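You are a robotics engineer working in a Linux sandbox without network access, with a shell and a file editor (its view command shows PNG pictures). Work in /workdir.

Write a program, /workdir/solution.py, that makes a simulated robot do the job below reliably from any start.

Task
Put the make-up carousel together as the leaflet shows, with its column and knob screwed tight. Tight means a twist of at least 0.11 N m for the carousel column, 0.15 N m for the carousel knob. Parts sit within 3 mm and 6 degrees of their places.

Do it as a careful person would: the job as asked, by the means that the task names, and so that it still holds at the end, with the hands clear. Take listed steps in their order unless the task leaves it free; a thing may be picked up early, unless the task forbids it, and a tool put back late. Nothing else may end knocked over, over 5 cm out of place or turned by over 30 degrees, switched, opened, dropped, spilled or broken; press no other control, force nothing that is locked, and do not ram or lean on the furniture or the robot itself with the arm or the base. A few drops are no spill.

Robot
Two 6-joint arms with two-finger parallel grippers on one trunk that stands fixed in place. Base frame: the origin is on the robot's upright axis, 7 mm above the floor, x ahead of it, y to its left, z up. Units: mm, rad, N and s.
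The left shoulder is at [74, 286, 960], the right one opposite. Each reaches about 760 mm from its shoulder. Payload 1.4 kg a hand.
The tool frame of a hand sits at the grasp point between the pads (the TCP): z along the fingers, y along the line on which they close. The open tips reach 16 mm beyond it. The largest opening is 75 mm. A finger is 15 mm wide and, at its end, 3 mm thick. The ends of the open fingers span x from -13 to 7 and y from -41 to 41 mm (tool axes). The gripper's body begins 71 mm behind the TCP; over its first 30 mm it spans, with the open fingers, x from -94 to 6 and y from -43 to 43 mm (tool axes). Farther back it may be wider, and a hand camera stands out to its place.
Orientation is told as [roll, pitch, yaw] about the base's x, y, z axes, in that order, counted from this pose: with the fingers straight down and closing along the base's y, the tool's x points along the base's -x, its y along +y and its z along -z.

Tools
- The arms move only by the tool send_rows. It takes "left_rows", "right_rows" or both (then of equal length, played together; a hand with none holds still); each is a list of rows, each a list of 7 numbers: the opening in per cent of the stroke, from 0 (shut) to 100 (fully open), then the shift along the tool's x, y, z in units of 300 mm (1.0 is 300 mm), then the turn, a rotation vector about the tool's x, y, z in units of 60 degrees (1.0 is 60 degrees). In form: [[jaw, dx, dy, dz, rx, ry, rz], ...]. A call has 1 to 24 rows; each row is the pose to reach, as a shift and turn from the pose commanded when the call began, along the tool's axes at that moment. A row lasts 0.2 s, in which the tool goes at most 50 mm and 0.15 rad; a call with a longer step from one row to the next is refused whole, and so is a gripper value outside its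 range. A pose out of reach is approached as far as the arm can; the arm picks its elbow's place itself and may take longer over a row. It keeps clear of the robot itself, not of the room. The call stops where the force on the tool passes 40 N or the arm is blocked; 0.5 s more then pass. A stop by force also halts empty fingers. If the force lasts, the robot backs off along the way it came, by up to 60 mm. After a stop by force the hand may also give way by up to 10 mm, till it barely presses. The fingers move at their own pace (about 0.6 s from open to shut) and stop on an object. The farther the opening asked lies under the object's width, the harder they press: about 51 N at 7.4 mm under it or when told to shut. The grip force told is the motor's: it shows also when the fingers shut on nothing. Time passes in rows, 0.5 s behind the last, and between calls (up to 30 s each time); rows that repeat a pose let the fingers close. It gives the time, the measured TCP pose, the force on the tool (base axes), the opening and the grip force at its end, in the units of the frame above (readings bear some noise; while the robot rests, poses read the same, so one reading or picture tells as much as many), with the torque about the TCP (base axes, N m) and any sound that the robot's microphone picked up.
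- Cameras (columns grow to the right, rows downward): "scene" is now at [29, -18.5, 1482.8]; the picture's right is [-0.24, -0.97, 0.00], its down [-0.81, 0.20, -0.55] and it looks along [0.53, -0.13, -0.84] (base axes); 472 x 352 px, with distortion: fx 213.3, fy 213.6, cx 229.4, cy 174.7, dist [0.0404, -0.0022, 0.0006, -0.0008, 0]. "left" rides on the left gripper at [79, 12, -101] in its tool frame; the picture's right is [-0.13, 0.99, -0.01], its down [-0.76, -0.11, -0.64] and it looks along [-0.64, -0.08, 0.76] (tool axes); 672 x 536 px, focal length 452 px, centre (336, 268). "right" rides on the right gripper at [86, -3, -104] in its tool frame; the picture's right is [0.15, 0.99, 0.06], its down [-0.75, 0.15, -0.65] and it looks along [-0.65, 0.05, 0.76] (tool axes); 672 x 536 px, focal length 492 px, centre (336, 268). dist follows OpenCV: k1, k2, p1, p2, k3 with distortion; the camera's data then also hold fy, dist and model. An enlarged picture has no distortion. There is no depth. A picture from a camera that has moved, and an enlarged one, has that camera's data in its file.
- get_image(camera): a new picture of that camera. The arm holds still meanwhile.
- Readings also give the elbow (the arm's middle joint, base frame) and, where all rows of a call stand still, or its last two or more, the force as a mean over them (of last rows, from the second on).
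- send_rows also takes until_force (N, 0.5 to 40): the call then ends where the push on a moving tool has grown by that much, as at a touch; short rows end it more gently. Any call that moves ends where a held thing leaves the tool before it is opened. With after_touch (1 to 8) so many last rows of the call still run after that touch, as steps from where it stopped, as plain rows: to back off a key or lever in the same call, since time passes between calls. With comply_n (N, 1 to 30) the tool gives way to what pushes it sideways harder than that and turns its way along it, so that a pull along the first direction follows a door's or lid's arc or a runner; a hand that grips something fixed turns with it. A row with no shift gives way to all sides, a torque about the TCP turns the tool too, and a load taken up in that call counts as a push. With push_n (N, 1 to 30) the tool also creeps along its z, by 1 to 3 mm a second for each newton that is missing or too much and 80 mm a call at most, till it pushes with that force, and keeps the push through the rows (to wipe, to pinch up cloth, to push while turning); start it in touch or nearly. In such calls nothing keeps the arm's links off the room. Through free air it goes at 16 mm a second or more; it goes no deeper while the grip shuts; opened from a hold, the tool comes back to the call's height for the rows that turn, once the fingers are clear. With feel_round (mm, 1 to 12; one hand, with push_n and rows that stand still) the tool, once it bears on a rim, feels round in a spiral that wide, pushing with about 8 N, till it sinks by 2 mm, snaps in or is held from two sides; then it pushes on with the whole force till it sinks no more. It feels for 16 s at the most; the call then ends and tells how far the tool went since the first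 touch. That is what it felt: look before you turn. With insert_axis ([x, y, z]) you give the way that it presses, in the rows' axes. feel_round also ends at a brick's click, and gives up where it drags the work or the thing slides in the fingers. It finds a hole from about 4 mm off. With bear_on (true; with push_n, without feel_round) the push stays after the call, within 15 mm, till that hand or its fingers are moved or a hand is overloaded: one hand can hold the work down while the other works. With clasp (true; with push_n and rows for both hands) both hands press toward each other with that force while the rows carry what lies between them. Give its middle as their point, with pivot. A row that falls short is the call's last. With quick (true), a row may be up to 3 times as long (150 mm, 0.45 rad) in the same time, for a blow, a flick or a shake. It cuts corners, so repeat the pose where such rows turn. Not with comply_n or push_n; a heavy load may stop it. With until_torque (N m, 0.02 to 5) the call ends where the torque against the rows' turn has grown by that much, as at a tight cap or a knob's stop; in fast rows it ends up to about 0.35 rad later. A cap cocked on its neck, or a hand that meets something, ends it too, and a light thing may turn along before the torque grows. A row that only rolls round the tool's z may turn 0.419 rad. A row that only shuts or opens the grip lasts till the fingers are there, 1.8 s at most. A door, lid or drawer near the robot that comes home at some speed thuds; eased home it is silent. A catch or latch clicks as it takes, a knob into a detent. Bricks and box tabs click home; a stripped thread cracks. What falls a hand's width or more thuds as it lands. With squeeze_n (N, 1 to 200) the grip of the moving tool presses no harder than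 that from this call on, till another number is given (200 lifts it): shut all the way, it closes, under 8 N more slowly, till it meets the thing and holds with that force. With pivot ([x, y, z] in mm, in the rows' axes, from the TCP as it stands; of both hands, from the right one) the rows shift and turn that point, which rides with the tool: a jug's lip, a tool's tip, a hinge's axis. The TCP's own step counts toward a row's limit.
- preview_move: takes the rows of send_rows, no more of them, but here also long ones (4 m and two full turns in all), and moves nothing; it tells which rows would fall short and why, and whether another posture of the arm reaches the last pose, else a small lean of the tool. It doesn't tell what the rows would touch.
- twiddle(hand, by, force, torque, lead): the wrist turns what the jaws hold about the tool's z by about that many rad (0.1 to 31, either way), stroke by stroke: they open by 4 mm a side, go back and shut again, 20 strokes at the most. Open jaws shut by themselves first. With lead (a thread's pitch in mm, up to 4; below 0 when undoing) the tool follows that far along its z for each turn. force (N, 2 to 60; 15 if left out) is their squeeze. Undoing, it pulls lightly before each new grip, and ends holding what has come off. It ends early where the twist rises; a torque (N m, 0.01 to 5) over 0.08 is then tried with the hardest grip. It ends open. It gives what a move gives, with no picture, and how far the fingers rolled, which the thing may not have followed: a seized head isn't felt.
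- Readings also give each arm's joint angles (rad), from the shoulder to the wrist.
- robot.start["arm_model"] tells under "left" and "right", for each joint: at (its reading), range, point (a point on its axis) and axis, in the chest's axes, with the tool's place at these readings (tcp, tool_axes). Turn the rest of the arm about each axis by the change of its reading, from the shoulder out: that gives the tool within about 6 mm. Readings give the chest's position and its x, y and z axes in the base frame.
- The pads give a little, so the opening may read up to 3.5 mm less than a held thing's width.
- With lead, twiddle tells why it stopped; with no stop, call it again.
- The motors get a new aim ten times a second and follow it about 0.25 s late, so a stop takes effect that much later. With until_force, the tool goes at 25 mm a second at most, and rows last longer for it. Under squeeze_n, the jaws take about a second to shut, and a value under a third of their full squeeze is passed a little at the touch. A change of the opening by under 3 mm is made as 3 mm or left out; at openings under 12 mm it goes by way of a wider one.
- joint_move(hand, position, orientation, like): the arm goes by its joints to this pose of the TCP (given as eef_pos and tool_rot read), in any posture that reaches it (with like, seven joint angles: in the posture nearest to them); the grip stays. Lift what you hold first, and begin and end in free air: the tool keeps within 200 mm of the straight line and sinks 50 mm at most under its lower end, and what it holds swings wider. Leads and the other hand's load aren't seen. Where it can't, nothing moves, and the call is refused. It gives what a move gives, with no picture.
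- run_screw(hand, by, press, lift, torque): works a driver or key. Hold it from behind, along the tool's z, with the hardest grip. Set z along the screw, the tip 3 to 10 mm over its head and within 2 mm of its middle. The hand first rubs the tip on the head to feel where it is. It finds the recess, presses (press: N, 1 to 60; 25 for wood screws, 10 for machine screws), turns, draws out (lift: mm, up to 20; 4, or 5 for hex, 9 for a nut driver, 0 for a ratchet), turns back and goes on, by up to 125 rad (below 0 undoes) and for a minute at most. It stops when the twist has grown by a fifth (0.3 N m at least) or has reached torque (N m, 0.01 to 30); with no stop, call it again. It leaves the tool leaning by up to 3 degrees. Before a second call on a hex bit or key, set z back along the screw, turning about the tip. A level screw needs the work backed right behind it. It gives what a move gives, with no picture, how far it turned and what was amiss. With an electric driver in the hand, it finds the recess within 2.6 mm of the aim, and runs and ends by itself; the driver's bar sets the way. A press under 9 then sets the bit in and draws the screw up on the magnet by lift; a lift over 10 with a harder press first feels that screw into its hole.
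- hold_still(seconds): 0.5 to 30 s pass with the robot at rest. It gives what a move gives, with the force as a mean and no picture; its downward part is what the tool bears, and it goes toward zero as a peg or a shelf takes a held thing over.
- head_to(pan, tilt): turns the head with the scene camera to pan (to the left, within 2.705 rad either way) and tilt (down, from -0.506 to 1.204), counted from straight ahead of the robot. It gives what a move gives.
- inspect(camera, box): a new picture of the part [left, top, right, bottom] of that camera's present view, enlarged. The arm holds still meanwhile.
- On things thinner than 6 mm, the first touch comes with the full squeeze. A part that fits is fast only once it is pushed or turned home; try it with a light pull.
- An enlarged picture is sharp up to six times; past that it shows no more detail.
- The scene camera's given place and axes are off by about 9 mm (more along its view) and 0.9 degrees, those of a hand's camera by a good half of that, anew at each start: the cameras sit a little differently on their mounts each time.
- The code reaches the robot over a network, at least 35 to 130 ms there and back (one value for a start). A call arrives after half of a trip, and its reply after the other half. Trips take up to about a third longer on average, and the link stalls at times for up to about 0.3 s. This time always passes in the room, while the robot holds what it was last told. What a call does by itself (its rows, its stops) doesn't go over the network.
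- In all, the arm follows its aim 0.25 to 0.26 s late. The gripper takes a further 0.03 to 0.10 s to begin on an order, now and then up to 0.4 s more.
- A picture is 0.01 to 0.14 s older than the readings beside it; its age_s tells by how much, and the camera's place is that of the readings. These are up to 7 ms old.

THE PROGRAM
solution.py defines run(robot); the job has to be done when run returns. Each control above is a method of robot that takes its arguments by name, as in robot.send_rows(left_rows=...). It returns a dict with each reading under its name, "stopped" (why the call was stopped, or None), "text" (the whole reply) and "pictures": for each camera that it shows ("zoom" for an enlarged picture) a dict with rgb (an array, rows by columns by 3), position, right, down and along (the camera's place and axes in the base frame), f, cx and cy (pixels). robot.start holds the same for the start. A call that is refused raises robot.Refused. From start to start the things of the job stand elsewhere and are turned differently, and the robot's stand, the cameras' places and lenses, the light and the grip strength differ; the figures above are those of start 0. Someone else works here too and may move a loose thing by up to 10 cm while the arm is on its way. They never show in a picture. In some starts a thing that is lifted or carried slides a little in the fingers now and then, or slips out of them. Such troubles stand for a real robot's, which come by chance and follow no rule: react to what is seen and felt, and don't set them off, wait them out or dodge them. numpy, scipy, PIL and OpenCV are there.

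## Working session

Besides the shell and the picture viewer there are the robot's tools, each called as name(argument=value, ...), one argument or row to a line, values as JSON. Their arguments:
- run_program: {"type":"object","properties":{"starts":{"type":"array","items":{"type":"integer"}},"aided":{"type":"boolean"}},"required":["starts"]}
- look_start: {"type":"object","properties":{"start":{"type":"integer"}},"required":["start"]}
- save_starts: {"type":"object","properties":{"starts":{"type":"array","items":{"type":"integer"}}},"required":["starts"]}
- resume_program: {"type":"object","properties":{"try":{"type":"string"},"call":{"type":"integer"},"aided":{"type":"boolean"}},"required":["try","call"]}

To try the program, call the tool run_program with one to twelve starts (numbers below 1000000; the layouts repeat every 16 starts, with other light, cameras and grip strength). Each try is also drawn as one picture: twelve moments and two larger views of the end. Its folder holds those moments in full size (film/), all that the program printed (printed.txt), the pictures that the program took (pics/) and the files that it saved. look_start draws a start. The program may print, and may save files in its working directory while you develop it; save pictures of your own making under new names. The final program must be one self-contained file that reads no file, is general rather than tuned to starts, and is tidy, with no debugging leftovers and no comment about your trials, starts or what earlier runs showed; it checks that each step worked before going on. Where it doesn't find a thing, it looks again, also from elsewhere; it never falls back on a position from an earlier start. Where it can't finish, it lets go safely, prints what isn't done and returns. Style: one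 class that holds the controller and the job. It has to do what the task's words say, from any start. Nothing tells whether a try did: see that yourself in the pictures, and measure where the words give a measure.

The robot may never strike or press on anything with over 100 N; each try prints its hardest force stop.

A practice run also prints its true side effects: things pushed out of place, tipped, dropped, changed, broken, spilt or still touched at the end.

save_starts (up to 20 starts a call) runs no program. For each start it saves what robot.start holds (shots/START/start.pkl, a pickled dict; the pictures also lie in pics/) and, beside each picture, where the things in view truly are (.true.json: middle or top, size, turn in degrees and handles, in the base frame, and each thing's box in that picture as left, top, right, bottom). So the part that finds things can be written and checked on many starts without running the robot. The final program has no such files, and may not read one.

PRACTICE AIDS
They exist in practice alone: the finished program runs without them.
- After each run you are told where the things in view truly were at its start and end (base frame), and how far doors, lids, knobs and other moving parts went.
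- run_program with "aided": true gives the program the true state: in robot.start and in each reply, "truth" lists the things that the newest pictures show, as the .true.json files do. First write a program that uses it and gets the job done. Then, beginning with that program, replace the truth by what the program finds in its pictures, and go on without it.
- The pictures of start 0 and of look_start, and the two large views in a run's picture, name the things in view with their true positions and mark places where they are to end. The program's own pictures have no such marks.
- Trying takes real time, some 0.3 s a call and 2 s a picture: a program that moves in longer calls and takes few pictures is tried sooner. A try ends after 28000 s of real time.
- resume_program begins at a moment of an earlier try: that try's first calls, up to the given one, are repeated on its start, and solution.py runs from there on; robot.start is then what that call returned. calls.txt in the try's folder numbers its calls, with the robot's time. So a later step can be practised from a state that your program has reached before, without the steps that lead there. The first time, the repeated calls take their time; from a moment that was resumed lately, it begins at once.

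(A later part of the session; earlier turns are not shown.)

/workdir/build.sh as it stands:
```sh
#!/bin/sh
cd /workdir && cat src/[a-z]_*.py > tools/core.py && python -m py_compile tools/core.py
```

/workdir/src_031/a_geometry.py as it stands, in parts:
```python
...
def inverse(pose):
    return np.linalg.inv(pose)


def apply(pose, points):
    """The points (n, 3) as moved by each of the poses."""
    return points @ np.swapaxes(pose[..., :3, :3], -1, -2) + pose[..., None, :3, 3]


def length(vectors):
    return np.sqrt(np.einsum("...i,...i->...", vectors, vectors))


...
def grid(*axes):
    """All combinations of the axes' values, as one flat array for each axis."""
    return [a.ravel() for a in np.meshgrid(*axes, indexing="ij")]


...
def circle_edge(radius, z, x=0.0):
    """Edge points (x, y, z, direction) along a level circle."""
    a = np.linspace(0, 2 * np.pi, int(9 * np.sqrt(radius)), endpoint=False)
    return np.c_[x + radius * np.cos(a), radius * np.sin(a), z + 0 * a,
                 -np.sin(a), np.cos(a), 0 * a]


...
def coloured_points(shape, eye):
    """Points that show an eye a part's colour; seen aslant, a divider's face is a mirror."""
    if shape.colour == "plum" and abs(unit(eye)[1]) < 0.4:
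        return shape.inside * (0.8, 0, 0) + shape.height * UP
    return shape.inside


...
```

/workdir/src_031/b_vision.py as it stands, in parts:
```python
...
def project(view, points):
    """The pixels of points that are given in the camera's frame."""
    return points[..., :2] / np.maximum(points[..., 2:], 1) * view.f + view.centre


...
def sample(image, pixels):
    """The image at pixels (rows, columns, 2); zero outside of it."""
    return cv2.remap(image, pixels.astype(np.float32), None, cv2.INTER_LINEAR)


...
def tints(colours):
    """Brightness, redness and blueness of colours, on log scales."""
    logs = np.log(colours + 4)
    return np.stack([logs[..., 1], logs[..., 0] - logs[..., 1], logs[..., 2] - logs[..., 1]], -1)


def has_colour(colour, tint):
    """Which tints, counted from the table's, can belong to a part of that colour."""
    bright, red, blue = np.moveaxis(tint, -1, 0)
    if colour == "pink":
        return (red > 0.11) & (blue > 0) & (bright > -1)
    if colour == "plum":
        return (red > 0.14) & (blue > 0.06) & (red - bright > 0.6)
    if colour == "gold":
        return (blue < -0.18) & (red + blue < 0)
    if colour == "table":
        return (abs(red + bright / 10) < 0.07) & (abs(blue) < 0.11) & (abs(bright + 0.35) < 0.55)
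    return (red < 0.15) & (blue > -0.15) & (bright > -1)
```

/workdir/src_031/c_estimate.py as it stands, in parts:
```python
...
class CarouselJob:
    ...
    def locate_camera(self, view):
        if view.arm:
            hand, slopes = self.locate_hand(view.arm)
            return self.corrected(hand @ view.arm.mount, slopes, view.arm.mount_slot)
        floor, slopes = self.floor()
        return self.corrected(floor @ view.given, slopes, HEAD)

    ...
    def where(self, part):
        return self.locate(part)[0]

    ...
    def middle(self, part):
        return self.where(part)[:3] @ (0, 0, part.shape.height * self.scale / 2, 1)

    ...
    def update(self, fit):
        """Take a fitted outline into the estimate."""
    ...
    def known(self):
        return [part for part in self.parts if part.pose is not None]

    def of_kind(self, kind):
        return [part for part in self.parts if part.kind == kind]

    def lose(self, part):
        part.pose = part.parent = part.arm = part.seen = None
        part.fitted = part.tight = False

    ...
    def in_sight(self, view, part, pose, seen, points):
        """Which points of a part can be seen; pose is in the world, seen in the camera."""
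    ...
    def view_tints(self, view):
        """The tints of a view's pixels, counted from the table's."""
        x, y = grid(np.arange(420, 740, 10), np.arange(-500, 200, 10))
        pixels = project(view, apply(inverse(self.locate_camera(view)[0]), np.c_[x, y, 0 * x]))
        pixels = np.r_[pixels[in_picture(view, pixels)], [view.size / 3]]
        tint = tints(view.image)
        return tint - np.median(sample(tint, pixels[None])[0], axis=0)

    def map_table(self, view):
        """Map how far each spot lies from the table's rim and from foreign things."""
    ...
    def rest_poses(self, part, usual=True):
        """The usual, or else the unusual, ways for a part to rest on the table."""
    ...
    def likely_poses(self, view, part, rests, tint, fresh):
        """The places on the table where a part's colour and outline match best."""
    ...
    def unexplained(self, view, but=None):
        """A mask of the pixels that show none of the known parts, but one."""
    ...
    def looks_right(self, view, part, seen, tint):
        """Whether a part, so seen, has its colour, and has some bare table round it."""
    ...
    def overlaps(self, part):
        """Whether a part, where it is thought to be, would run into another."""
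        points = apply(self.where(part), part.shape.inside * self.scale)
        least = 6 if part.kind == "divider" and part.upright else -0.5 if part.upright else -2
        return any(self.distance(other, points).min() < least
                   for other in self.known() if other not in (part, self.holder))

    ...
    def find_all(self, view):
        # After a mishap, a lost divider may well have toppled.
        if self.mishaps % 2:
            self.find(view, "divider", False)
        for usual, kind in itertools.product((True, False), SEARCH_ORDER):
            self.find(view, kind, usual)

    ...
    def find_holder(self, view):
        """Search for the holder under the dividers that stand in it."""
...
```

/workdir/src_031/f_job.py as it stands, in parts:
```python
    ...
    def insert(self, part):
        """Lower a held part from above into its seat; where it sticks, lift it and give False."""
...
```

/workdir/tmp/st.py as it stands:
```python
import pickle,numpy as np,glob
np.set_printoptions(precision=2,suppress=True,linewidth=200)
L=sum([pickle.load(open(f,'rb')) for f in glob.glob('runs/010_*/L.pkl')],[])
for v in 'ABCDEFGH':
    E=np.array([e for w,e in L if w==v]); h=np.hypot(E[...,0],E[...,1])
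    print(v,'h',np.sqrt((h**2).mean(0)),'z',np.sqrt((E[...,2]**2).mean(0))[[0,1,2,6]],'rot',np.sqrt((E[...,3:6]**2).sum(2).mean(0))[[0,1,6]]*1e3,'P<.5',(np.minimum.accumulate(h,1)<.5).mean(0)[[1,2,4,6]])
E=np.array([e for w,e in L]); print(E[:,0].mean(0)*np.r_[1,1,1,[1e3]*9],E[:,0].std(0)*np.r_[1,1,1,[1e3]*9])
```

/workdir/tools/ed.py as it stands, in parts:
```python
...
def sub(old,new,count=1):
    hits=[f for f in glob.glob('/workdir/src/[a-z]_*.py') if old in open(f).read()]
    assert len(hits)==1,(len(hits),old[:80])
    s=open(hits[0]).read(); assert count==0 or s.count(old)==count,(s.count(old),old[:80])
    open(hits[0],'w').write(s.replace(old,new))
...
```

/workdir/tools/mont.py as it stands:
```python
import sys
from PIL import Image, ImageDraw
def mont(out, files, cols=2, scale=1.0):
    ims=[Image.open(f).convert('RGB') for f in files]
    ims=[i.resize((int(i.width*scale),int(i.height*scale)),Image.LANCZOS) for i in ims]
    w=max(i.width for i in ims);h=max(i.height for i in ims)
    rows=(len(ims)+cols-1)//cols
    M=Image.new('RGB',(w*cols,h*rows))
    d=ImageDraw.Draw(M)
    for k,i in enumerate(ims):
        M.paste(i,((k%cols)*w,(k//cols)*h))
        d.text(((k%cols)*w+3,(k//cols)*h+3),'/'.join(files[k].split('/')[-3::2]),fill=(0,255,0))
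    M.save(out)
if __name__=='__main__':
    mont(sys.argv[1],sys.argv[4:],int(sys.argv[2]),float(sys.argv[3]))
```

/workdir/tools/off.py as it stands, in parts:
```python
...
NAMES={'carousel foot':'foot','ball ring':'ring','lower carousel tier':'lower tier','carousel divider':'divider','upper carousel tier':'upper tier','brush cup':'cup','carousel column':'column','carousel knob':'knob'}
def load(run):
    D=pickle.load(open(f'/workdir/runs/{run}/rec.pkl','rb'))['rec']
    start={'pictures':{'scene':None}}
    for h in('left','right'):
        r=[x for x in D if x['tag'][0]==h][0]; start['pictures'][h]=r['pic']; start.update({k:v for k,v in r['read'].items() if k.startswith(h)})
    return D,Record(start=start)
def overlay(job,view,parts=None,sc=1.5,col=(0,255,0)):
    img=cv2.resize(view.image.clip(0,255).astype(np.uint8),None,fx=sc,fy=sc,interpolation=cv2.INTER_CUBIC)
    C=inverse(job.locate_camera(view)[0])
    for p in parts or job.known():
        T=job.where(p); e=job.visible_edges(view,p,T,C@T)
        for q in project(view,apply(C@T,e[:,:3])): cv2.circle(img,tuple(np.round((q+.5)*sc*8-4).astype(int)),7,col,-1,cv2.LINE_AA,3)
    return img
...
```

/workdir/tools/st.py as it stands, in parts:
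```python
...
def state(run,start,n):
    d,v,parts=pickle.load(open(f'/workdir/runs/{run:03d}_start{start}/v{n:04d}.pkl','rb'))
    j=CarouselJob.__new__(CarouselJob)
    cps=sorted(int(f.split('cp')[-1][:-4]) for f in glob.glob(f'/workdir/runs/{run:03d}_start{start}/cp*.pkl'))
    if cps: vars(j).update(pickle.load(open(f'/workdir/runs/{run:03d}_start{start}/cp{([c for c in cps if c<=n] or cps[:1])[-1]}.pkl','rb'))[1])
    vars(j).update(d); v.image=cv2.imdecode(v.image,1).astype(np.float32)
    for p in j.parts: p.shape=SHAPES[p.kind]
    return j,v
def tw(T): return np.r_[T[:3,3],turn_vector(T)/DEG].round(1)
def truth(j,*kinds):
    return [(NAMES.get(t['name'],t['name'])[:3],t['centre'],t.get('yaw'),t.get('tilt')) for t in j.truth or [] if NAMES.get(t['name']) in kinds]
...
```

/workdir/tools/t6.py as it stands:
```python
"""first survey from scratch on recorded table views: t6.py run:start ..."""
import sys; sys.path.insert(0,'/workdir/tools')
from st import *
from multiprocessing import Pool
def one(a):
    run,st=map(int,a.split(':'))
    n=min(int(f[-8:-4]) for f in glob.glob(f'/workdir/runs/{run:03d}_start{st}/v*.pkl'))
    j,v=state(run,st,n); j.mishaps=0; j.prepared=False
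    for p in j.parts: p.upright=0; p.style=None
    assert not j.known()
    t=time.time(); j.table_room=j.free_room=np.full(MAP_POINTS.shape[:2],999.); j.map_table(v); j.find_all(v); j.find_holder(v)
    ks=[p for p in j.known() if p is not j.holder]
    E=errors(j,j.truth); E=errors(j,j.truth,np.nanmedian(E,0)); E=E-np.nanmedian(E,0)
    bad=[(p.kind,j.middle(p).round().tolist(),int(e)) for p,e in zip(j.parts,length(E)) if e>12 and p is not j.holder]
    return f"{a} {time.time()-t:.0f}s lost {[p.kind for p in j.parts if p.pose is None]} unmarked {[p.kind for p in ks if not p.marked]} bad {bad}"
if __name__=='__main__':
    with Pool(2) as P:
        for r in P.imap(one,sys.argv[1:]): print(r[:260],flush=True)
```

```bash
cd /workdir && cat tools/t6.py | head -40; cat tools/off.py | head -40; ls runs | grep -v -E "^0(2[2-9]|3[01])" | tr '\n' ' ' | cut -c1-1500
```

```text
"""offline helpers on recorded data"""
import os; os.environ['OMP_NUM_THREADS']=os.environ['OPENBLAS_NUM_THREADS']='1'
import sys,pickle,time; sys.path.insert(0,'/workdir/tools')
from core import *
import core
cv2.setNumThreads(1)
np.set_printoptions(precision=2,suppress=True,linewidth=170)
NAMES={'carousel foot':'foot','ball ring':'ring','lower carousel tier':'lower tier','carousel divider':'divider','upper carousel tier':'upper tier','brush cup':'cup','carousel column':'column','carousel knob':'knob'}
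def load(run):
    D=pickle.load(open(f'/workdir/runs/{run}/rec.pkl','rb'))['rec']
    start={'pictures':{'scene':None}}
    for h in('left','right'):
        r=[x for x in D if x['tag'][0]==h][0]; start['pictures'][h]=r['pic']; start.update({k:v for k,v in r['read'].items() if k.startswith(h)})
    return D,Record(start=start)
def overlay(job,view,parts=None,sc=1.5,col=(0,255,0)):
    img=cv2.resize(view.image.clip(0,255).astype(np.uint8),None,fx=sc,fy=sc,interpolation=cv2.INTER_CUBIC)
    C=inverse(job.locate_camera(view)[0])
    for p in parts or job.known():
        T=job.where(p); e=job.visible_edges(view,p,T,C@T)
        for q in project(view,apply(C@T,e[:,:3])): cv2.circle(img,tuple(np.round((q+.5)*sc*8-4).astype(int)),7,col,-1,cv2.LINE_AA,3)
    return img
def save(name,ims,cols=2):
    h=max(i.shape[0] for i in ims);w=max(i.shape[1] for i in ims)
    M=np.zeros((h*((len(ims)+cols-1)//cols),w*cols,3),np.uint8)
    for k,i in enumerate(ims): M[k//cols*h:k//cols*h+i.shape[0],k%cols*w:k%cols*w+i.shape[1]]=i
    cv2.imwrite(name,M[...,::-1])
def surveyed(run):
    D,robot=load(run); job=CarouselJob(robot)
    tiles=[x for x in D if x['tag']==('zoom','tile')]; job.note(tiles[0]['read'])
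    it=iter([tiles[k] for k in (0,1,4,5,2,3)]); job.enlarged=lambda *a: next(it)['pic']
    v=job.overview=job.table_view(); job.map_table(v)
    for kind in ('lower tier','upper tier','foot','cup','divider','column','knob','ring'):
        job.find(v,kind)
    return D,job,v
def errors(job,truth,off=0):
    out=[]
    for p in job.parts:
        if p.pose is None: out.append([np.nan]*3); continue
        m=job.middle(p)+[0,0,job.state[0]]
        c=np.array([t['centre'] for t in truth if NAMES.get(t['name'])==p.kind]+[[0,0,0]]); out.append(m-c[length(c-m+off).argmin()])
002_start0 003_start0 004_start0 004_start5 006_start0 007_start1 007_start10 007_start11 007_start12 007_start14 007_start2 007_start3 007_start4 007_start6 007_start7 007_start8 007_start9 008_start2 009_start10 009_start26 010_start21 010_start3 010_start40 011_start3 011_start6 011_start9 012_start9 013_start9 014_start9 015_start9 016_start9 017_start0 017_start1 017_start10 017_start11 017_start6 017_start9 018_start6 019_start10 019_start11 020_start10 020_start11 020_start23 021_start0 021_start1 021_start10 021_start11 021_start2 021_start3 021_start4 021_start5 021_start6 021_start7 021_start8 021_start9 032_start62 032_start65 032_start66 032_start70 032_start71 032_start72 032_start73 032_start74 032_start75 032_start76 032_start77 032_start82 cat: tools/t6.py: No such file or directory
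```

```bash
cd /workdir && cat > tmp/f2.py <<'E'
import sys; sys.path.insert(0,'/workdir/tools')
from st import *
import re
for d in sorted(glob.glob('runs/032_start*')):
    s=int(d.split('start')[-1]); L=open(d+'/log.txt').read().split('\n')
    n0=[int(l.split()[0]) for l in L if 'CHECKPOINT prepare' in l][0]
    n1=[int(l.split()[0]) for l in L if "CHECKPOINT screw ('column" in l][0]
    j,v=state(32,s,n0); tint=j.view_tints(v); C=inverse(j.locate_camera(v)[0])
    out=[]
    for p in j.of_kind('divider'):
        if p.pose is None: continue
        T=j.where(p); pts=p.shape.inside*j.scale*(1,0,1)+(0,1.6*np.sign(inverse(C@T)[1,3]),0); pts=pts[j.in_sight(v,p,T,C@T,pts)&(pts[:,2]>15)]
        if len(pts): out.append(sample(tint,project(v,apply(C@T,pts))[None])[0])
    a=np.vstack(out)
    j,v=state(32,s,n1); tint=j.view_tints(v); C=inverse(j.locate_camera(v)[0]); p=j.holder
    x,y=grid(np.arange(-75,75,2),np.arange(-18,18,2)); ext=np.vstack(p.shape.pieces).max(0)
    pts=np.c_[x,y,0*x+8] if ext[0]>ext[1] else np.c_[y,x,0*x+8]
    b=sample(tint,project(v,apply(C@j.where(p),pts))[None])[0]
    q=lambda a,k:'%5.2f %5.2f %5.2f'%tuple(np.percentile(a@k,(10,50,90)))
    print(s,len(out),'div br',q(a,[1,0,0]),'r',q(a,[0,1,0]),'b',q(a,[0,0,1]),'r+b',q(a,[0,1,1]),'| hol br',q(b,[1,0,0]),'r',q(b,[0,1,0]),'b',q(b,[0,0,1]),'r+b',q(b,[0,1,1]))
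E
python tmp/f2.py
```

```text
62 3 div br -2.04 -1.38 -1.02 r  0.28  0.43  0.63 b -0.03  0.08  0.30 r+b  0.25  0.55  0.88 | hol br -1.47 -0.74 -0.46 r  0.14  0.17  0.33 b -0.70 -0.27 -0.22 r+b -0.37 -0.11 -0.07
65 6 div br -1.80 -1.42 -1.02 r  0.36  0.53  0.73 b  0.08  0.20  0.45 r+b  0.46  0.72  1.19 | hol br -1.27 -0.67 -0.31 r  0.09  0.15  0.30 b -0.95 -0.45 -0.34 r+b -0.65 -0.32 -0.24
66 6 div br -1.36 -0.96 -0.59 r  0.12  0.28  0.41 b -0.07  0.04  0.26 r+b  0.07  0.31  0.64 | hol br -1.24 -0.54 -0.47 r  0.07  0.10  0.21 b -0.34 -0.14 -0.11 r+b -0.14 -0.05 -0.02
70 6 div br -1.84 -1.30 -0.75 r  0.15  0.34  0.51 b  0.08  0.19  0.37 r+b  0.24  0.52  0.87 | hol br -1.36 -0.61 -0.44 r  0.15  0.18  0.31 b -0.42 -0.17 -0.13 r+b -0.12 -0.00  0.04
71 6 div br -1.69 -1.34 -0.75 r  0.17  0.37  0.57 b  0.04  0.20  0.41 r+b  0.23  0.56  0.97 | hol br -1.19 -0.43 -0.27 r  0.02  0.04  0.17 b -0.51 -0.23 -0.20 r+b -0.35 -0.20 -0.17
72 6 div br -1.72 -1.27 -0.91 r  0.31  0.43  0.63 b  0.06  0.18  0.37 r+b  0.38  0.61  0.99 | hol br -1.16 -0.46 -0.20 r  0.13  0.16  0.31 b -1.15 -0.47 -0.40 r+b -0.84 -0.33 -0.26
73 6 div br -2.15 -1.70 -1.27 r  0.50  0.66  0.91 b  0.19  0.29  0.59 r+b  0.70  0.95  1.51 | hol br -1.43 -0.71 -0.41 r  0.15  0.18  0.36 b -0.79 -0.30 -0.24 r+b -0.45 -0.13 -0.07
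74 6 div br -1.64 -1.10 -0.68 r  0.25  0.42  0.54 b  0.13  0.26  0.42 r+b  0.41  0.68  0.96 | hol br -1.12 -0.40 -0.21 r  0.18  0.22  0.36 b -0.35 -0.14 -0.11 r+b -0.01  0.06  0.11
75 6 div br -1.72 -1.16 -0.89 r  0.33  0.47  0.67 b  0.13  0.22  0.44 r+b  0.47  0.71  1.11 | hol br -1.17 -0.43 -0.14 r  0.11  0.14  0.28 b -0.59 -0.20 -0.14 r+b -0.32 -0.07 -0.03
76 4 div br -1.76 -1.01  0.29 r  0.11  0.47  0.70 b  0.44  0.62  0.76 r+b  0.60  1.04  1.46 | hol br -0.94 -0.22  0.02 r  0.10  0.15  0.30 b -0.91 -0.17 -0.12 r+b -0.61 -0.04  0.03
77 6 div br -1.83 -1.29 -0.76 r  0.27  0.46  0.63 b  0.09  0.18  0.41 r+b  0.39  0.63  1.03 | hol br -1.24 -0.40 -0.27 r  0.31  0.34  0.52 b -0.31 -0.07 -0.04 r+b  0.17  0.26  0.30
82 6 div br -1.09 -0.74 -0.43 r  0.21  0.36  0.51 b -0.05  0.08  0.27 r+b  0.21  0.44  0.76 | hol br -0.95 -0.24 -0.18 r  0.15  0.17  0.24 b -0.41 -0.20 -0.17 r+b -0.17 -0.03 -0.00
```

```bash
cd /workdir && cat > tmp/f2.py <<'E'
import sys; sys.path.insert(0,'/workdir/tools')
from st import *
import re
for d in sorted(glob.glob('runs/032_start*')):
    s=int(d.split('start')[-1]); L=open(d+'/log.txt').read().split('\n')
    n0=[int(l.split()[0]) for l in L if 'CHECKPOINT prepare' in l][0]
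    n1=[int(l.split()[0]) for l in L if "CHECKPOINT screw ('column" in l][0]
    j,v=state(32,s,n0); tint=j.view_tints(v); C=inverse(j.locate_camera(v)[0]); tab=(tints(v.image)-tint)[0,0]
    out=[]
    for p in j.of_kind('divider'):
        if p.pose is None: continue
        T=j.where(p); pts=p.shape.inside*j.scale*(1,0,1)+(0,1.6*np.sign(inverse(C@T)[1,3]),0); pts=pts[j.in_sight(v,p,T,C@T,pts)&(pts[:,2]>15)]
        if len(pts): out.append(sample(tint,project(v,apply(C@T,pts))[None])[0])
    a=np.vstack(out)
    ref=[np.median(sample(tint,project(v,apply(C@j.where(p),circle_edge(50,z)[:,:3]))[None])[0],0) for p,z in ((j.lower,4),(j.foot,14))]
    j,v=state(32,s,n1); tint=j.view_tints(v); C=inverse(j.locate_camera(v)[0]); p=j.holder
    x,y=grid(np.arange(-75,75,2),np.arange(-18,18,2)); ext=np.vstack(p.shape.pieces).max(0)
    pts=np.c_[x,y,0*x+8] if ext[0]>ext[1] else np.c_[y,x,0*x+8]
    b=sample(tint,project(v,apply(C@j.where(p),pts))[None])[0]
    print(s,'tab',tab.round(2),'pink',ref[0].round(2),'white',ref[1].round(2),'div-w',(np.median(a,0)-ref[1]).round(2),'hol-w',(np.median(b,0)-ref[1]).round(2))
E
python tmp/f2.py
```

```text
62 tab [ 5.21  0.15 -0.19] pink [-0.27  0.2   0.19] white [ 0.17 -0.1   0.13] div-w [-1.55  0.54 -0.04] hol-w [-0.9   0.27 -0.4 ]
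65 tab [ 5.02  0.18 -0.15] pink [-0.1   0.2   0.23] white [ 0.33 -0.14  0.05] div-w [-1.75  0.67  0.15] hol-w [-1.    0.28 -0.49]
66 tab [ 5.25  0.26 -0.24] pink [-0.17  0.16  0.25] white [ 0.11 -0.15  0.08] div-w [-1.07  0.43 -0.03] hol-w [-0.66  0.26 -0.22]
70 tab [ 5.14  0.08 -0.11] pink [-0.18  0.24  0.29] white [ 0.32 -0.07  0.14] div-w [-1.61  0.4   0.05] hol-w [-0.93  0.24 -0.31]
71 tab [ 4.95  0.27 -0.1 ] pink [0.01 0.2  0.18] white [ 0.47 -0.16  0.07] div-w [-1.81  0.53  0.13] hol-w [-0.91  0.19 -0.3 ]
72 tab [ 5.    0.14 -0.18] pink [-0.19  0.21  0.23] white [ 0.35 -0.11  0.09] div-w [-1.62  0.54  0.08] hol-w [-0.81  0.26 -0.56]
73 tab [ 5.16  0.19 -0.19] pink [-0.31  0.31  0.18] white [ 0.12 -0.07  0.13] div-w [-1.82  0.73  0.16] hol-w [-0.83  0.25 -0.43]
74 tab [ 5.15  0.17 -0.19] pink [0.05 0.11 0.24] white [ 0.32 -0.17  0.19] div-w [-1.42  0.59  0.07] hol-w [-0.72  0.39 -0.33]
75 tab [ 5.01  0.12 -0.26] pink [-0.08  0.3   0.29] white [ 0.34 -0.04  0.2 ] div-w [-1.5   0.52  0.03] hol-w [-0.77  0.18 -0.4 ]
76 tab [ 4.86  0.22 -0.38] pink [-0.01  0.25  0.43] white [ 0.38 -0.1   0.33] div-w [-1.38  0.57  0.29] hol-w [-0.59  0.26 -0.5 ]
77 tab [ 5.01  0.08 -0.22] pink [-0.05  0.24  0.3 ] white [ 0.25 -0.03  0.19] div-w [-1.54  0.49 -0.01] hol-w [-0.65  0.37 -0.27]
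82 tab [ 5.05 -0.01 -0.16] pink [-0.04  0.23  0.29] white [ 0.33 -0.06  0.11] div-w [-1.07  0.42 -0.03] hol-w [-0.57  0.24 -0.31]
```

```bash
cd /workdir && cat tools/ed.py && cat > tools/t6.py <<'E'
"""find_all from scratch on the recorded second survey: t6.py run:start ..."""
import sys; sys.path.insert(0,'/workdir/tools')
from st import *
from multiprocessing import Pool
def one(a):
    run,s=map(int,a.split(':')); L=open(f'/workdir/runs/{run:03d}_start{s}/log.txt').read().split('\n')
    n0=[int(l.split()[0]) for l in L if 'CHECKPOINT prepare' in l][0]
    j,v=state(run,s,n0); j.prepared=False; j.mishaps=0; j.random=np.random.default_rng(0)
    for p in j.parts: j.lose(p); p.doubted=False; p.upright=0
    t=time.time(); j.map_table(v); j.find_all(v); j.find_holder(v)
    e=[]
    for p in j.known():
        if p is j.holder: continue
        m=j.middle(p); c=np.array([t['centre'] for t in j.truth if NAMES.get(t['name'])==p.kind]+[[0,0,0]])[:,:2]; e.append(m[:2]-c[length(c-m[:2]).argmin()])
    e=length(e-np.median(e,0))
    return f"{a} {time.time()-t:.0f}s lost {[p.kind for p in j.parts if p.pose is None]} off {[(p.kind,round(x)) for p,x in zip(j.known(),e) if x>5]}"
if __name__=='__main__':
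    args=sys.argv[1:] or [f"{int(d.split('/')[-1][:3])}:{d.split('start')[-1]}" for r in ('021','032') for d in sorted(glob.glob(f'/workdir/runs/{r}_start*'))]
    for r in Pool(2).imap(one,args): print(r)
E
python tools/t6.py 2>&1 | grep -v "lost \[\] off \[\]" | cut -c1-200 | tail -20
python - <<'E'
import sys; sys.path.insert(0,'/workdir/tools')
from ed import *
sub('(red > 0.14) & (blue > 0.06) & (red - bright > 0.6)','(red > 0.14) & (blue > 0.07 + bright / 10) & (red - bright > 0.6)')
E
./build.sh; echo new; python tools/t6.py 2>&1 | grep -v "lost \[\] off \[\]" | cut -c1-200 | tail -20
```

```text
"""tiny edit helper: sub(file, old, new)"""
import glob
def sub(old,new,count=1):
    hits=[f for f in glob.glob('/workdir/src/[a-z]_*.py') if old in open(f).read()]
    assert len(hits)==1,(len(hits),old[:80])
    s=open(hits[0]).read(); assert count==0 or s.count(old)==count,(s.count(old),old[:80])
    open(hits[0],'w').write(s.replace(old,new))
def redef(name,new):
    """replace a whole function/method by name"""
    import re
    for f in glob.glob('/workdir/src/[a-z]_*.py'):
        L=open(f).read().split('\n')
        for i,l in enumerate(L):
            m=re.match(r'( *)def '+name+r'\(',l)
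            if m and len(m.group(1))<=4:
                ind=len(m.group(1)); j=i+1
                while j<len(L) and (not L[j].strip() or len(L[j])-len(L[j].lstrip())>ind): j+=1
                if new.strip():
                    while not L[j-1].strip(): j-=1
                L[i:j]=new.strip('\n').split('\n') if new.strip() else []
                open(f,'w').write('\n'.join(L)); return
    raise KeyError(name)
"""
Traceback (most recent call last):
  File "/workdir/tools/t6.py", line 16, in one
    return f"{a} {time.time()-t:.0f}s lost {[p.kind for p in j.parts if p.pose is None]} off {[(p.kind,round(x)) for p,x in zip(j.known(),e) if x>5]}"
                                                                                                                            ~~~^^^^^^^^^^^^^
TypeError: 'numpy.float64' object is not iterable
"""

The above exception was the direct cause of the following exception:

Traceback (most recent call last):
  File "/workdir/tools/t6.py", line 19, in <module>
    for r in Pool(2).imap(one,args): print(r)
             ~~~~~~~~~~~~^^^^^^^^^^
TypeError: 'numpy.float64' object is not iterable
new
"""
Traceback (most recent call last):
  File "/workdir/tools/t6.py", line 16, in one
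    return f"{a} {time.time()-t:.0f}s lost {[p.kind for p in j.parts if p.pose is None]} off {[(p.kind,round(x)) for p,x in zip(j.known(),e) if x>5]}"
                                                                                                                            ~~~^^^^^^^^^^^^^
TypeError: 'numpy.float64' object is not iterable
"""

The above exception was the direct cause of the following exception:

Traceback (most recent call last):
  File "/workdir/tools/t6.py", line 19, in <module>
    for r in Pool(2).imap(one,args): print(r)
             ~~~~~~~~~~~~^^^^^^^^^^
TypeError: 'numpy.float64' object is not iterable
```

```bash
cd /workdir && python tools/t6.py 32:62 2>&1 | tail -3 | cut -c1-200; python tools/t6.py 21:1 2>&1 | tail -1 | cut -c1-200; ls -la runs/021_start0 | head -8; grep -m3 -n "CHECKPOINT prepare\|look H" runs/021_start0/log.txt | cut -c1-150
```

```text
32:62 5s lost [] off [('knob', 631)]
21:1 4s lost [] off []
total 59208
drwxr-xr-x   2 agent agent    4096 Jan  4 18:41 .
drwxr-xr-x 143 agent agent    4096 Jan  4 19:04 ..
-rw-r--r--   1 agent agent    4198 Jan  1  1970 calls.txt
-rw-r--r--   1 agent agent 2282910 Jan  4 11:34 cp205.pkl
-rw-r--r--   1 agent agent 1320059 Jan  1  1970 film.png
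-rw-r--r--   1 agent agent    5694 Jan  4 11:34 log.txt
-rw-r--r--   1 agent agent  310834 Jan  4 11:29 o0009.jpg
2:   9    8  look H 
17:  37   74   look H  foo61 rin62 low65 div79 div74 div69 div71 div71 div69 col72 upp71 kno70 cup74 cup66 cup65 hol57
19:  44   77  look H  foo61 rin61 low65 div79 div74 div69 div71 div72 div68 col72 upp71 kno70 cup74 cup67 cup65 hol57
```

```bash
cd /workdir && python - <<'E'
s=open('tools/t6.py').read()
s=s.replace("    e=length(e-np.median(e,0))","    if not e: return a+' nothing'\n    e=length(e-np.median(e,0))").replace("if x>5]","if 5<x<300]")
open('tools/t6.py','w').write(s)
E
echo new; python tools/t6.py 2>&1 | grep -v "lost \[\] off \[\]" | cut -c1-200 | tail -20
sed -i 's|(blue > 0.07 + bright / 10)|(blue > 0.06)|' tools/core.py; echo old;  python tools/t6.py 2>&1 | grep -v "lost \[\] off \[\]" | cut -c1-200 | tail -20; ./build.sh
```

```text
new
    result = (True, func(*args, **kwds))
                    ~~~~^^^^^^^^^^^^^^^
  File "/workdir/tools/t6.py", line 10, in one
    t=time.time(); j.map_table(v); j.find_all(v); j.find_holder(v)
                   ~~~~~~~~~~~^^^
  File "/workdir/tools/core.py", line 1187, in map_table
    largest = labels == 1 + sizes[1:, cv2.CC_STAT_AREA].argmax()
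                            ~~~~~~~~~~~~~~~~~~~~~~~~~~~~~~~~~~^^
ValueError: attempt to get argmax of an empty sequence
"""

The above exception was the direct cause of the following exception:

Traceback (most recent call last):
  File "/workdir/tools/t6.py", line 20, in <module>
    for r in Pool(2).imap(one,args): print(r)
             ~~~~~~~~~~~~^^^^^^^^^^
ValueError: attempt to get argmax of an empty sequence
old
    result = (True, func(*args, **kwds))
                    ~~~~^^^^^^^^^^^^^^^
  File "/workdir/tools/t6.py", line 10, in one
    t=time.time(); j.map_table(v); j.find_all(v); j.find_holder(v)
                   ~~~~~~~~~~~^^^
  File "/workdir/tools/core.py", line 1187, in map_table
    largest = labels == 1 + sizes[1:, cv2.CC_STAT_AREA].argmax()
                            ~~~~~~~~~~~~~~~~~~~~~~~~~~~~~~~~~~^^
ValueError: attempt to get argmax of an empty sequence
"""

The above exception was the direct cause of the following exception:

Traceback (most recent call last):
  File "/workdir/tools/t6.py", line 20, in <module>
    for r in Pool(2).imap(one,args): print(r)
             ~~~~~~~~~~~~^^^^^^^^^^
ValueError: attempt to get argmax of an empty sequence
```

```bash
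cd /workdir && python - <<'E'
s=open('tools/t6.py').read()
s=s.replace("    for p in j.parts: j.lose","    if v.size[0]<1000: return a+' no survey'\n    for p in j.parts: j.lose")
open('tools/t6.py','w').write(s)
E
echo new; python tools/t6.py 2>&1 | grep -v "lost \[\] off \[\]" | cut -c1-200 | tail -8
sed -i 's|(blue > 0.07 + bright / 10)|(blue > 0.06)|' tools/core.py; echo old;  python tools/t6.py 2>&1 | grep -v "lost \[\] off \[\]" | cut -c1-200 | tail -8; ./build.sh
```

```text
new
21:6 no survey
21:7 no survey
21:8 no survey
21:9 no survey
32:66 4s lost [] off [('divider', 63), ('divider', 50)]
32:76 5s lost ['divider', 'divider'] off [('divider', 29)]
32:77 3s lost ['column'] off []
32:82 4s lost [] off [('divider', 58), ('divider', 49)]
old
21:7 no survey
21:8 no survey
21:9 no survey
32:62 6s lost ['divider', 'divider', 'divider', 'divider', 'holder'] off []
32:66 4s lost [] off [('divider', 63), ('divider', 45)]
32:76 6s lost ['divider', 'divider'] off [('divider', 30)]
32:77 3s lost ['column'] off []
32:82 4s lost [] off [('divider', 58), ('divider', 44)]
```

```bash
cd /workdir && python - <<'E'
s=open('tools/t6.py').read()
s=s.replace("    j,v=state(run,s,n0);","    n0=[int(l.split()[0]) for l in L if 'look H' in l and int(l.split()[0])<=n0 and 'foo' in l and 'upp' in l and 'cup' in l and int(l.split()[0])<60][-1]\n    j,v=state(run,s,n0);")
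s=s.replace("    e=[]\n","    e=[]; pickle.dump((j.state,[(p.kind,p.pose) for p in j.parts]),open(f'/workdir/tmp/t6_{s}.pkl','wb'))\n    c=project(v,apply(inverse(j.locate_camera(v)[0]),np.median([j.middle(p) for p in j.known() if p.kind=='divider'],0)[None]))[0]*3\n    cv2.imwrite(f'/workdir/tmp/t6_{s}.png',cv2.getRectSubPix(overlay(j,v,sc=3),(800,600),tuple(c))[...,::-1])\n")
open('tools/t6.py','w').write(s)
E
python tools/t6.py 2>&1 | grep -v "lost \[\] off \[\]" | cut -c1-200 | tail -8; python tools/mont.py tmp/a.png 2 0.9 tmp/t6_66.png tmp/t6_76.png tmp/t6_82.png tmp/t6_62.png
```

```text
21:6 4s lost [] off [('lower tier', 5), ('divider', 5), ('cup', 6)]
21:7 4s lost [] off [('divider', 6), ('divider', 24), ('divider', 21), ('knob', 5), ('cup', 5), ('cup', 6)]
21:8 4s lost [] off [('ring', 6), ('lower tier', 7), ('cup', 8), ('cup', 8)]
21:9 3s lost [] off [('ring', 6), ('lower tier', 10), ('divider', 6), ('divider', 6), ('divider', 8), ('divider', 8), ('divider', 6), ('upper tier', 7), ('cup', 8), ('cup', 7), ('cup', 10)]
32:66 4s lost [] off [('divider', 63), ('divider', 50)]
32:76 5s lost ['divider', 'divider'] off [('divider', 29)]
32:77 3s lost ['column'] off []
32:82 4s lost [] off [('divider', 58), ('divider', 49)]
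```

View /workdir/tmp/a.png

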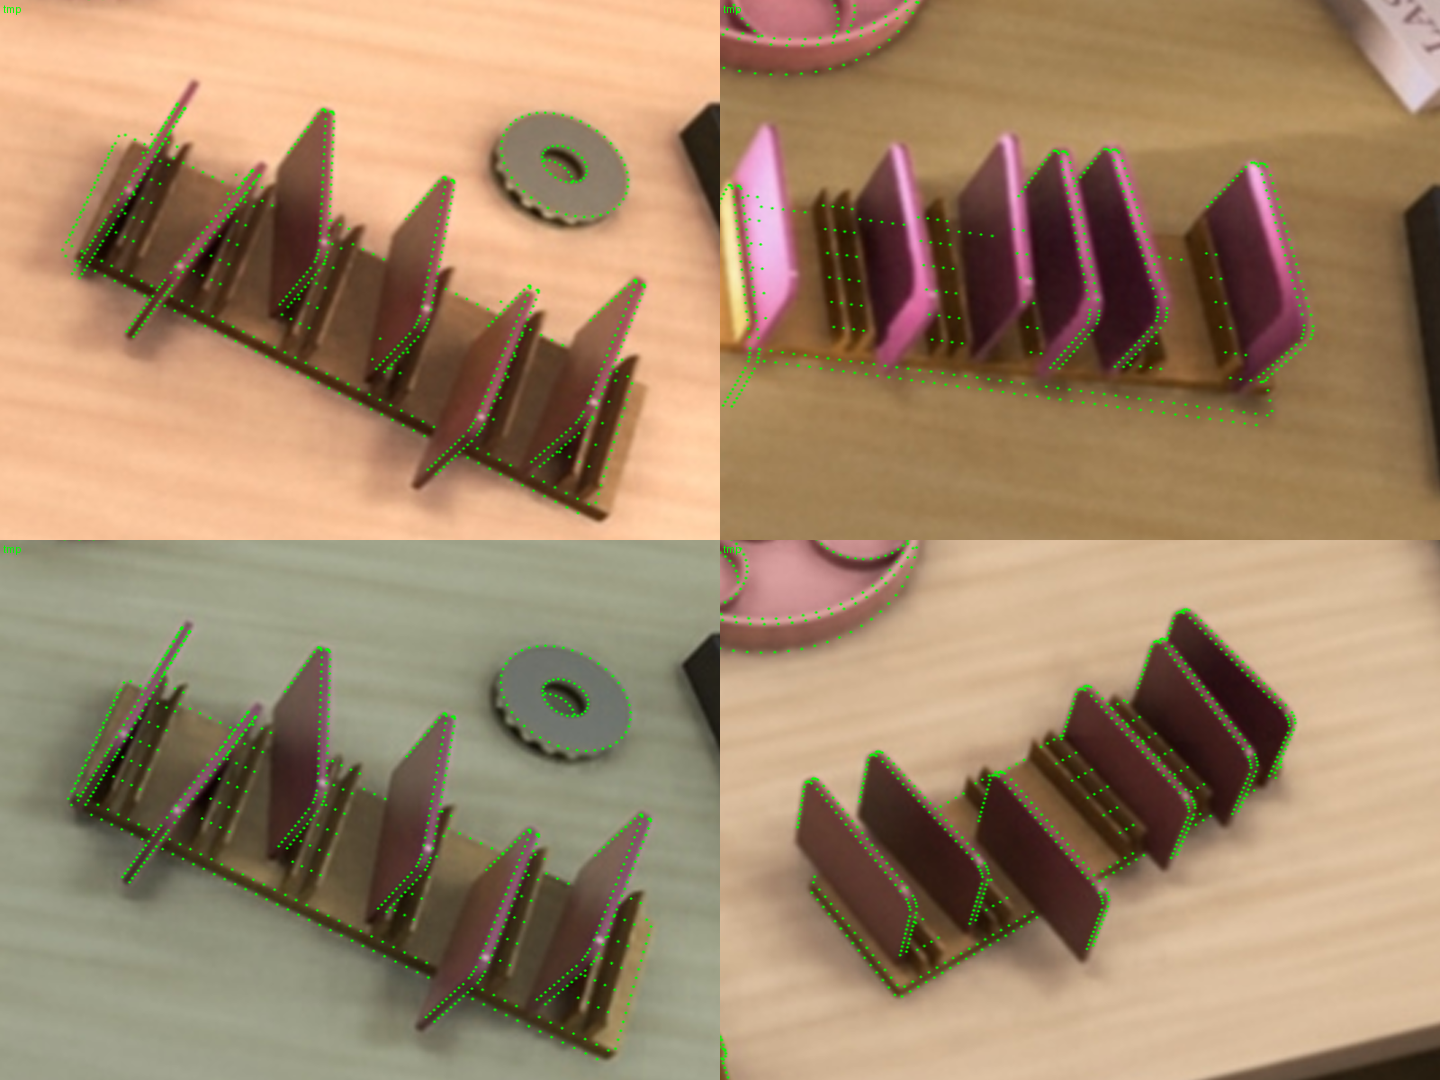

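save_starts(
  starts=[1000,1001,1002,1003,1004,1005,1006,1007,1008,1009,1010,1011,1012,1013,1014,1015,1016,1017,1018,1019],
)

```text
shots/1000: start.pkl, pics/000_scene.true.json, pics/000_right.true.json, pics/000_left.true.json
shots/1001: start.pkl, pics/000_scene.true.json, pics/000_right.true.json, pics/000_left.true.json
shots/1002: start.pkl, pics/000_scene.true.json, pics/000_right.true.json, pics/000_left.true.json
shots/1003: start.pkl, pics/000_scene.true.json, pics/000_right.true.json, pics/000_left.true.json
shots/1004: start.pkl, pics/000_scene.true.json, pics/000_right.true.json, pics/000_left.true.json
shots/1005: start.pkl, pics/000_scene.true.json, pics/000_right.true.json, pics/000_left.true.json
shots/1006: start.pkl, pics/000_scene.true.json, pics/000_right.true.json, pics/000_left.true.json
shots/1007: start.pkl, pics/000_scene.true.json, pics/000_right.true.json, pics/000_left.true.json
shots/1008: start.pkl, pics/000_scene.true.json, pics/000_right.true.json, pics/000_left.true.json
shots/1009: start.pkl, pics/000_scene.true.json, pics/000_right.true.json, pics/000_left.true.json
shots/1010: start.pkl, pics/000_scene.true.json, pics/000_right.true.json, pics/000_left.true.json
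shots/1011: start.pkl, pics/000_scene.true.json, pics/000_right.true.json, pics/000_left.true.json
shots/1012: start.pkl, pics/000_scene.true.json, pics/000_right.true.json, pics/000_left.true.json
shots/1013: start.pkl, pics/000_scene.true.json, pics/000_right.true.json, pics/000_left.true.json
shots/1014: start.pkl, pics/000_scene.true.json, pics/000_right.true.json, pics/000_left.true.json
shots/1015: start.pkl, pics/000_scene.true.json, pics/000_right.true.json, pics/000_left.true.json
shots/1016: start.pkl, pics/000_scene.true.json, pics/000_right.true.json, pics/000_left.true.json
shots/1017: start.pkl, pics/000_scene.true.json, pics/000_right.true.json, pics/000_left.true.json
shots/1018: start.pkl, pics/000_scene.true.json, pics/000_right.true.json, pics/000_left.true.json
shots/1019: start.pkl, pics/000_scene.true.json, pics/000_right.true.json, pics/000_left.true.json
```

```bash
cd /workdir && grep -E "look H" runs/032_start77/log.txt | head -3 | cut -c1-170; cat > tmp/f1.py <<'E'
import sys; sys.path.insert(0,'/workdir/tools')
from st import *
run,start,n=map(int,sys.argv[1:4]); kind=sys.argv[4]; usual=int(sys.argv[5])
j,v=state(run,start,n)
print(truth(j,kind))
for p in j.of_kind(kind):
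    if len(sys.argv)>6 and p.pose is not None and not p.fitted: j.lose(p)
lost=[p for p in j.of_kind(kind) if p.pose is None]
p=lost[0]
tint,fresh=j.view_tints(v),j.unexplained(v,j.holder)
poses=j.likely_poses(v,p,j.rest_poses(p,usual),tint,fresh)
for pose in poses[:6]:
    p.marked,p.upright=True,np.inf
    j.put(p,pose,(3,3,.6,.03,.03,.12))
    ov=j.overlaps(p); fit=j.fit(v,p,True)
    if fit:
        seen=fit.pose; shape=p.shape
        def share(colour, points): return round(has_colour(colour, sample(tint, project(v, apply(seen, points))[None])).mean(),2)
        pts=coloured_points(shape, inverse(seen)[:3, 3]) * j.scale
        print(j.middle(p).round(),ov,round(fit.score,2),j.looks_right(v,p,seen,tint),share(shape.colour,pts),np.median(sample(tint, project(v, apply(seen, pts))[None])[0],0).round(2))
    else: print(tw(pose),ov,None)
    p.pose=None
E
n=$(grep -m1 "CHECKPOINT prepare" runs/032_start77/log.txt | awk '{print $1}'); python tmp/f1.py 32 77 $n column 1 x | cut -c1-200
```

```text
   9    7  look H 
  47   95  look H  foo63(1.4,0d) rin51 low65(1.9,0d) div73 div74 div72 div70 div70 div65 upp73(1.2,0d) kno58(2.1,1d) cup75(1.7,0d) cup75(1.5,0d) cup69(12.6,4d) hol55
  60  112     look H  rin*63
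[('col', [429.0, -190.0, 759.0], 0.0, 90)]
[ 428. -191.   15.] False 0.64 False 0.15 [-0.46  0.32 -0.25]
[ 452. -188.   15.] False 0.57 False 0.17 [-0.42  0.29 -0.25]
[ 440. -188.   15.] False 0.57 False 0.15 [-0.46  0.32 -0.25]
[428. 292.  15.] True 0.26 True 0.28 [-0.22  0.06 -0.06]
[ 413. -188.   15.] False 0.44 False 0.15 [-0.47  0.3  -0.25]
[ 419. -179.   15.] False 0.31 False 0.13 [-0.43  0.25 -0.21]
```

save_starts(
  starts=[1020,1021,1022,1023,1024,1025,1026,1027,1028,1029,1030,1031,1032,1033,1034,1035,1036,1037,1038,1039],
)

```text
shots/1020: start.pkl, pics/000_scene.true.json, pics/000_right.true.json, pics/000_left.true.json
shots/1021: start.pkl, pics/000_scene.true.json, pics/000_right.true.json, pics/000_left.true.json
shots/1022: start.pkl, pics/000_scene.true.json, pics/000_right.true.json, pics/000_left.true.json
shots/1023: start.pkl, pics/000_scene.true.json, pics/000_right.true.json, pics/000_left.true.json
shots/1024: start.pkl, pics/000_scene.true.json, pics/000_right.true.json, pics/000_left.true.json
shots/1025: start.pkl, pics/000_scene.true.json, pics/000_right.true.json, pics/000_left.true.json
shots/1026: start.pkl, pics/000_scene.true.json, pics/000_right.true.json, pics/000_left.true.json
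shots/1027: start.pkl, pics/000_scene.true.json, pics/000_right.true.json, pics/000_left.true.json
shots/1028: start.pkl, pics/000_scene.true.json, pics/000_right.true.json, pics/000_left.true.json
shots/1029: start.pkl, pics/000_scene.true.json, pics/000_right.true.json, pics/000_left.true.json
shots/1030: start.pkl, pics/000_scene.true.json, pics/000_right.true.json, pics/000_left.true.json
shots/1031: start.pkl, pics/000_scene.true.json, pics/000_right.true.json, pics/000_left.true.json
shots/1032: start.pkl, pics/000_scene.true.json, pics/000_right.true.json, pics/000_left.true.json
shots/1033: start.pkl, pics/000_scene.true.json, pics/000_right.true.json, pics/000_left.true.json
shots/1034: start.pkl, pics/000_scene.true.json, pics/000_right.true.json, pics/000_left.true.json
shots/1035: start.pkl, pics/000_scene.true.json, pics/000_right.true.json, pics/000_left.true.json
shots/1036: start.pkl, pics/000_scene.true.json, pics/000_right.true.json, pics/000_left.true.json
shots/1037: start.pkl, pics/000_scene.true.json, pics/000_right.true.json, pics/000_left.true.json
shots/1038: start.pkl, pics/000_scene.true.json, pics/000_right.true.json, pics/000_left.true.json
shots/1039: start.pkl, pics/000_scene.true.json, pics/000_right.true.json, pics/000_left.true.json
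```

save_starts(
  starts=[1040,1041,1042,1043,1044,1045,1046,1047,1048,1049,1050,1051,1052,1053,1054,1055,1056,1057,1058,1059],
)

```text
shots/1040: start.pkl, pics/000_scene.true.json, pics/000_right.true.json, pics/000_left.true.json
shots/1041: start.pkl, pics/000_scene.true.json, pics/000_right.true.json, pics/000_left.true.json
shots/1042: start.pkl, pics/000_scene.true.json, pics/000_right.true.json, pics/000_left.true.json
shots/1043: start.pkl, pics/000_scene.true.json, pics/000_right.true.json, pics/000_left.true.json
shots/1044: start.pkl, pics/000_scene.true.json, pics/000_right.true.json, pics/000_left.true.json
shots/1045: start.pkl, pics/000_scene.true.json, pics/000_right.true.json, pics/000_left.true.json
shots/1046: start.pkl, pics/000_scene.true.json, pics/000_right.true.json, pics/000_left.true.json
shots/1047: start.pkl, pics/000_scene.true.json, pics/000_right.true.json, pics/000_left.true.json
shots/1048: start.pkl, pics/000_scene.true.json, pics/000_right.true.json, pics/000_left.true.json
shots/1049: start.pkl, pics/000_scene.true.json, pics/000_right.true.json, pics/000_left.true.json
shots/1050: start.pkl, pics/000_scene.true.json, pics/000_right.true.json, pics/000_left.true.json
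shots/1051: start.pkl, pics/000_scene.true.json, pics/000_right.true.json, pics/000_left.true.json
shots/1052: start.pkl, pics/000_scene.true.json, pics/000_right.true.json, pics/000_left.true.json
shots/1053: start.pkl, pics/000_scene.true.json, pics/000_right.true.json, pics/000_left.true.json
shots/1054: start.pkl, pics/000_scene.true.json, pics/000_right.true.json, pics/000_left.true.json
shots/1055: start.pkl, pics/000_scene.true.json, pics/000_right.true.json, pics/000_left.true.json
shots/1056: start.pkl, pics/000_scene.true.json, pics/000_right.true.json, pics/000_left.true.json
shots/1057: start.pkl, pics/000_scene.true.json, pics/000_right.true.json, pics/000_left.true.json
shots/1058: start.pkl, pics/000_scene.true.json, pics/000_right.true.json, pics/000_left.true.json
shots/1059: start.pkl, pics/000_scene.true.json, pics/000_right.true.json, pics/000_left.true.json
```

save_starts(
  starts=[1060,1061,1062,1063,1064,1065,1066,1067,1068,1069,1070,1071,1072,1073,1074,1075,1076,1077,1078,1079],
)

```text
shots/1060: start.pkl, pics/000_scene.true.json, pics/000_right.true.json, pics/000_left.true.json
shots/1061: start.pkl, pics/000_scene.true.json, pics/000_right.true.json, pics/000_left.true.json
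shots/1062: start.pkl, pics/000_scene.true.json, pics/000_right.true.json, pics/000_left.true.json
shots/1063: start.pkl, pics/000_scene.true.json, pics/000_right.true.json, pics/000_left.true.json
shots/1064: start.pkl, pics/000_scene.true.json, pics/000_right.true.json, pics/000_left.true.json
shots/1065: start.pkl, pics/000_scene.true.json, pics/000_right.true.json, pics/000_left.true.json
shots/1066: start.pkl, pics/000_scene.true.json, pics/000_right.true.json, pics/000_left.true.json
shots/1067: start.pkl, pics/000_scene.true.json, pics/000_right.true.json, pics/000_left.true.json
shots/1068: start.pkl, pics/000_scene.true.json, pics/000_right.true.json, pics/000_left.true.json
shots/1069: start.pkl, pics/000_scene.true.json, pics/000_right.true.json, pics/000_left.true.json
shots/1070: start.pkl, pics/000_scene.true.json, pics/000_right.true.json, pics/000_left.true.json
shots/1071: start.pkl, pics/000_scene.true.json, pics/000_right.true.json, pics/000_left.true.json
shots/1072: start.pkl, pics/000_scene.true.json, pics/000_right.true.json, pics/000_left.true.json
shots/1073: start.pkl, pics/000_scene.true.json, pics/000_right.true.json, pics/000_left.true.json
shots/1074: start.pkl, pics/000_scene.true.json, pics/000_right.true.json, pics/000_left.true.json
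shots/1075: start.pkl, pics/000_scene.true.json, pics/000_right.true.json, pics/000_left.true.json
shots/1076: start.pkl, pics/000_scene.true.json, pics/000_right.true.json, pics/000_left.true.json
shots/1077: start.pkl, pics/000_scene.true.json, pics/000_right.true.json, pics/000_left.true.json
shots/1078: start.pkl, pics/000_scene.true.json, pics/000_right.true.json, pics/000_left.true.json
shots/1079: start.pkl, pics/000_scene.true.json, pics/000_right.true.json, pics/000_left.true.json
```

```bash
cd /workdir && python - <<'E'
import json
d=json.load(open('shots/1000/pics/000_scene.true.json'))
print(str(d)[:600])
import glob,collections
c=collections.Counter()
for f in glob.glob('shots/10[01]?/pics/000_scene.true.json'):
    d=json.load(open(f)); d=d['things'] if isinstance(d,dict) else d
    c.update({t['name'] for t in d})
print(c)
E
```

```text
{'time_s': 0.0, 'things': [{'name': 'carousel foot', 'centre': [535.0, -48.0, 757.0], 'size': [147.0, 147.0, 49.0], 'yaw': 153.0, 'tilt': 0, 'foot_top_z': [733.0, 782.0], 'box': [227, 118, 266, 151]}, {'name': 'ball ring', 'centre': [454.0, 227.0, 739.0], 'size': [49.0, 49.0, 11.0], 'yaw': 164.0, 'tilt': 0, 'foot_top_z': [733.0, 744.0], 'box': [164, 152, 180, 166]}, {'name': 'lower carousel tier', 'centre': [653.0, 287.0, 757.0], 'size': [193.0, 193.0, 49.0], 'yaw': 32.0, 'tilt': 0, 'foot_top_z': [733.0, 782.0], 'box': [129, 92, 184, 137]}, {'name': 'carousel divider', 'centre': [454.0, -218.0
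Counter({'brush cup': 20, 'lower carousel tier': 20, 'carousel knob': 20, 'upper carousel tier': 20, 'carousel foot': 20, 'ball ring': 20, 'carousel divider': 20, 'carousel column': 20, 'divider holder': 8, 'pink gift box right front ear': 7, 'boxed mascara': 5})
```

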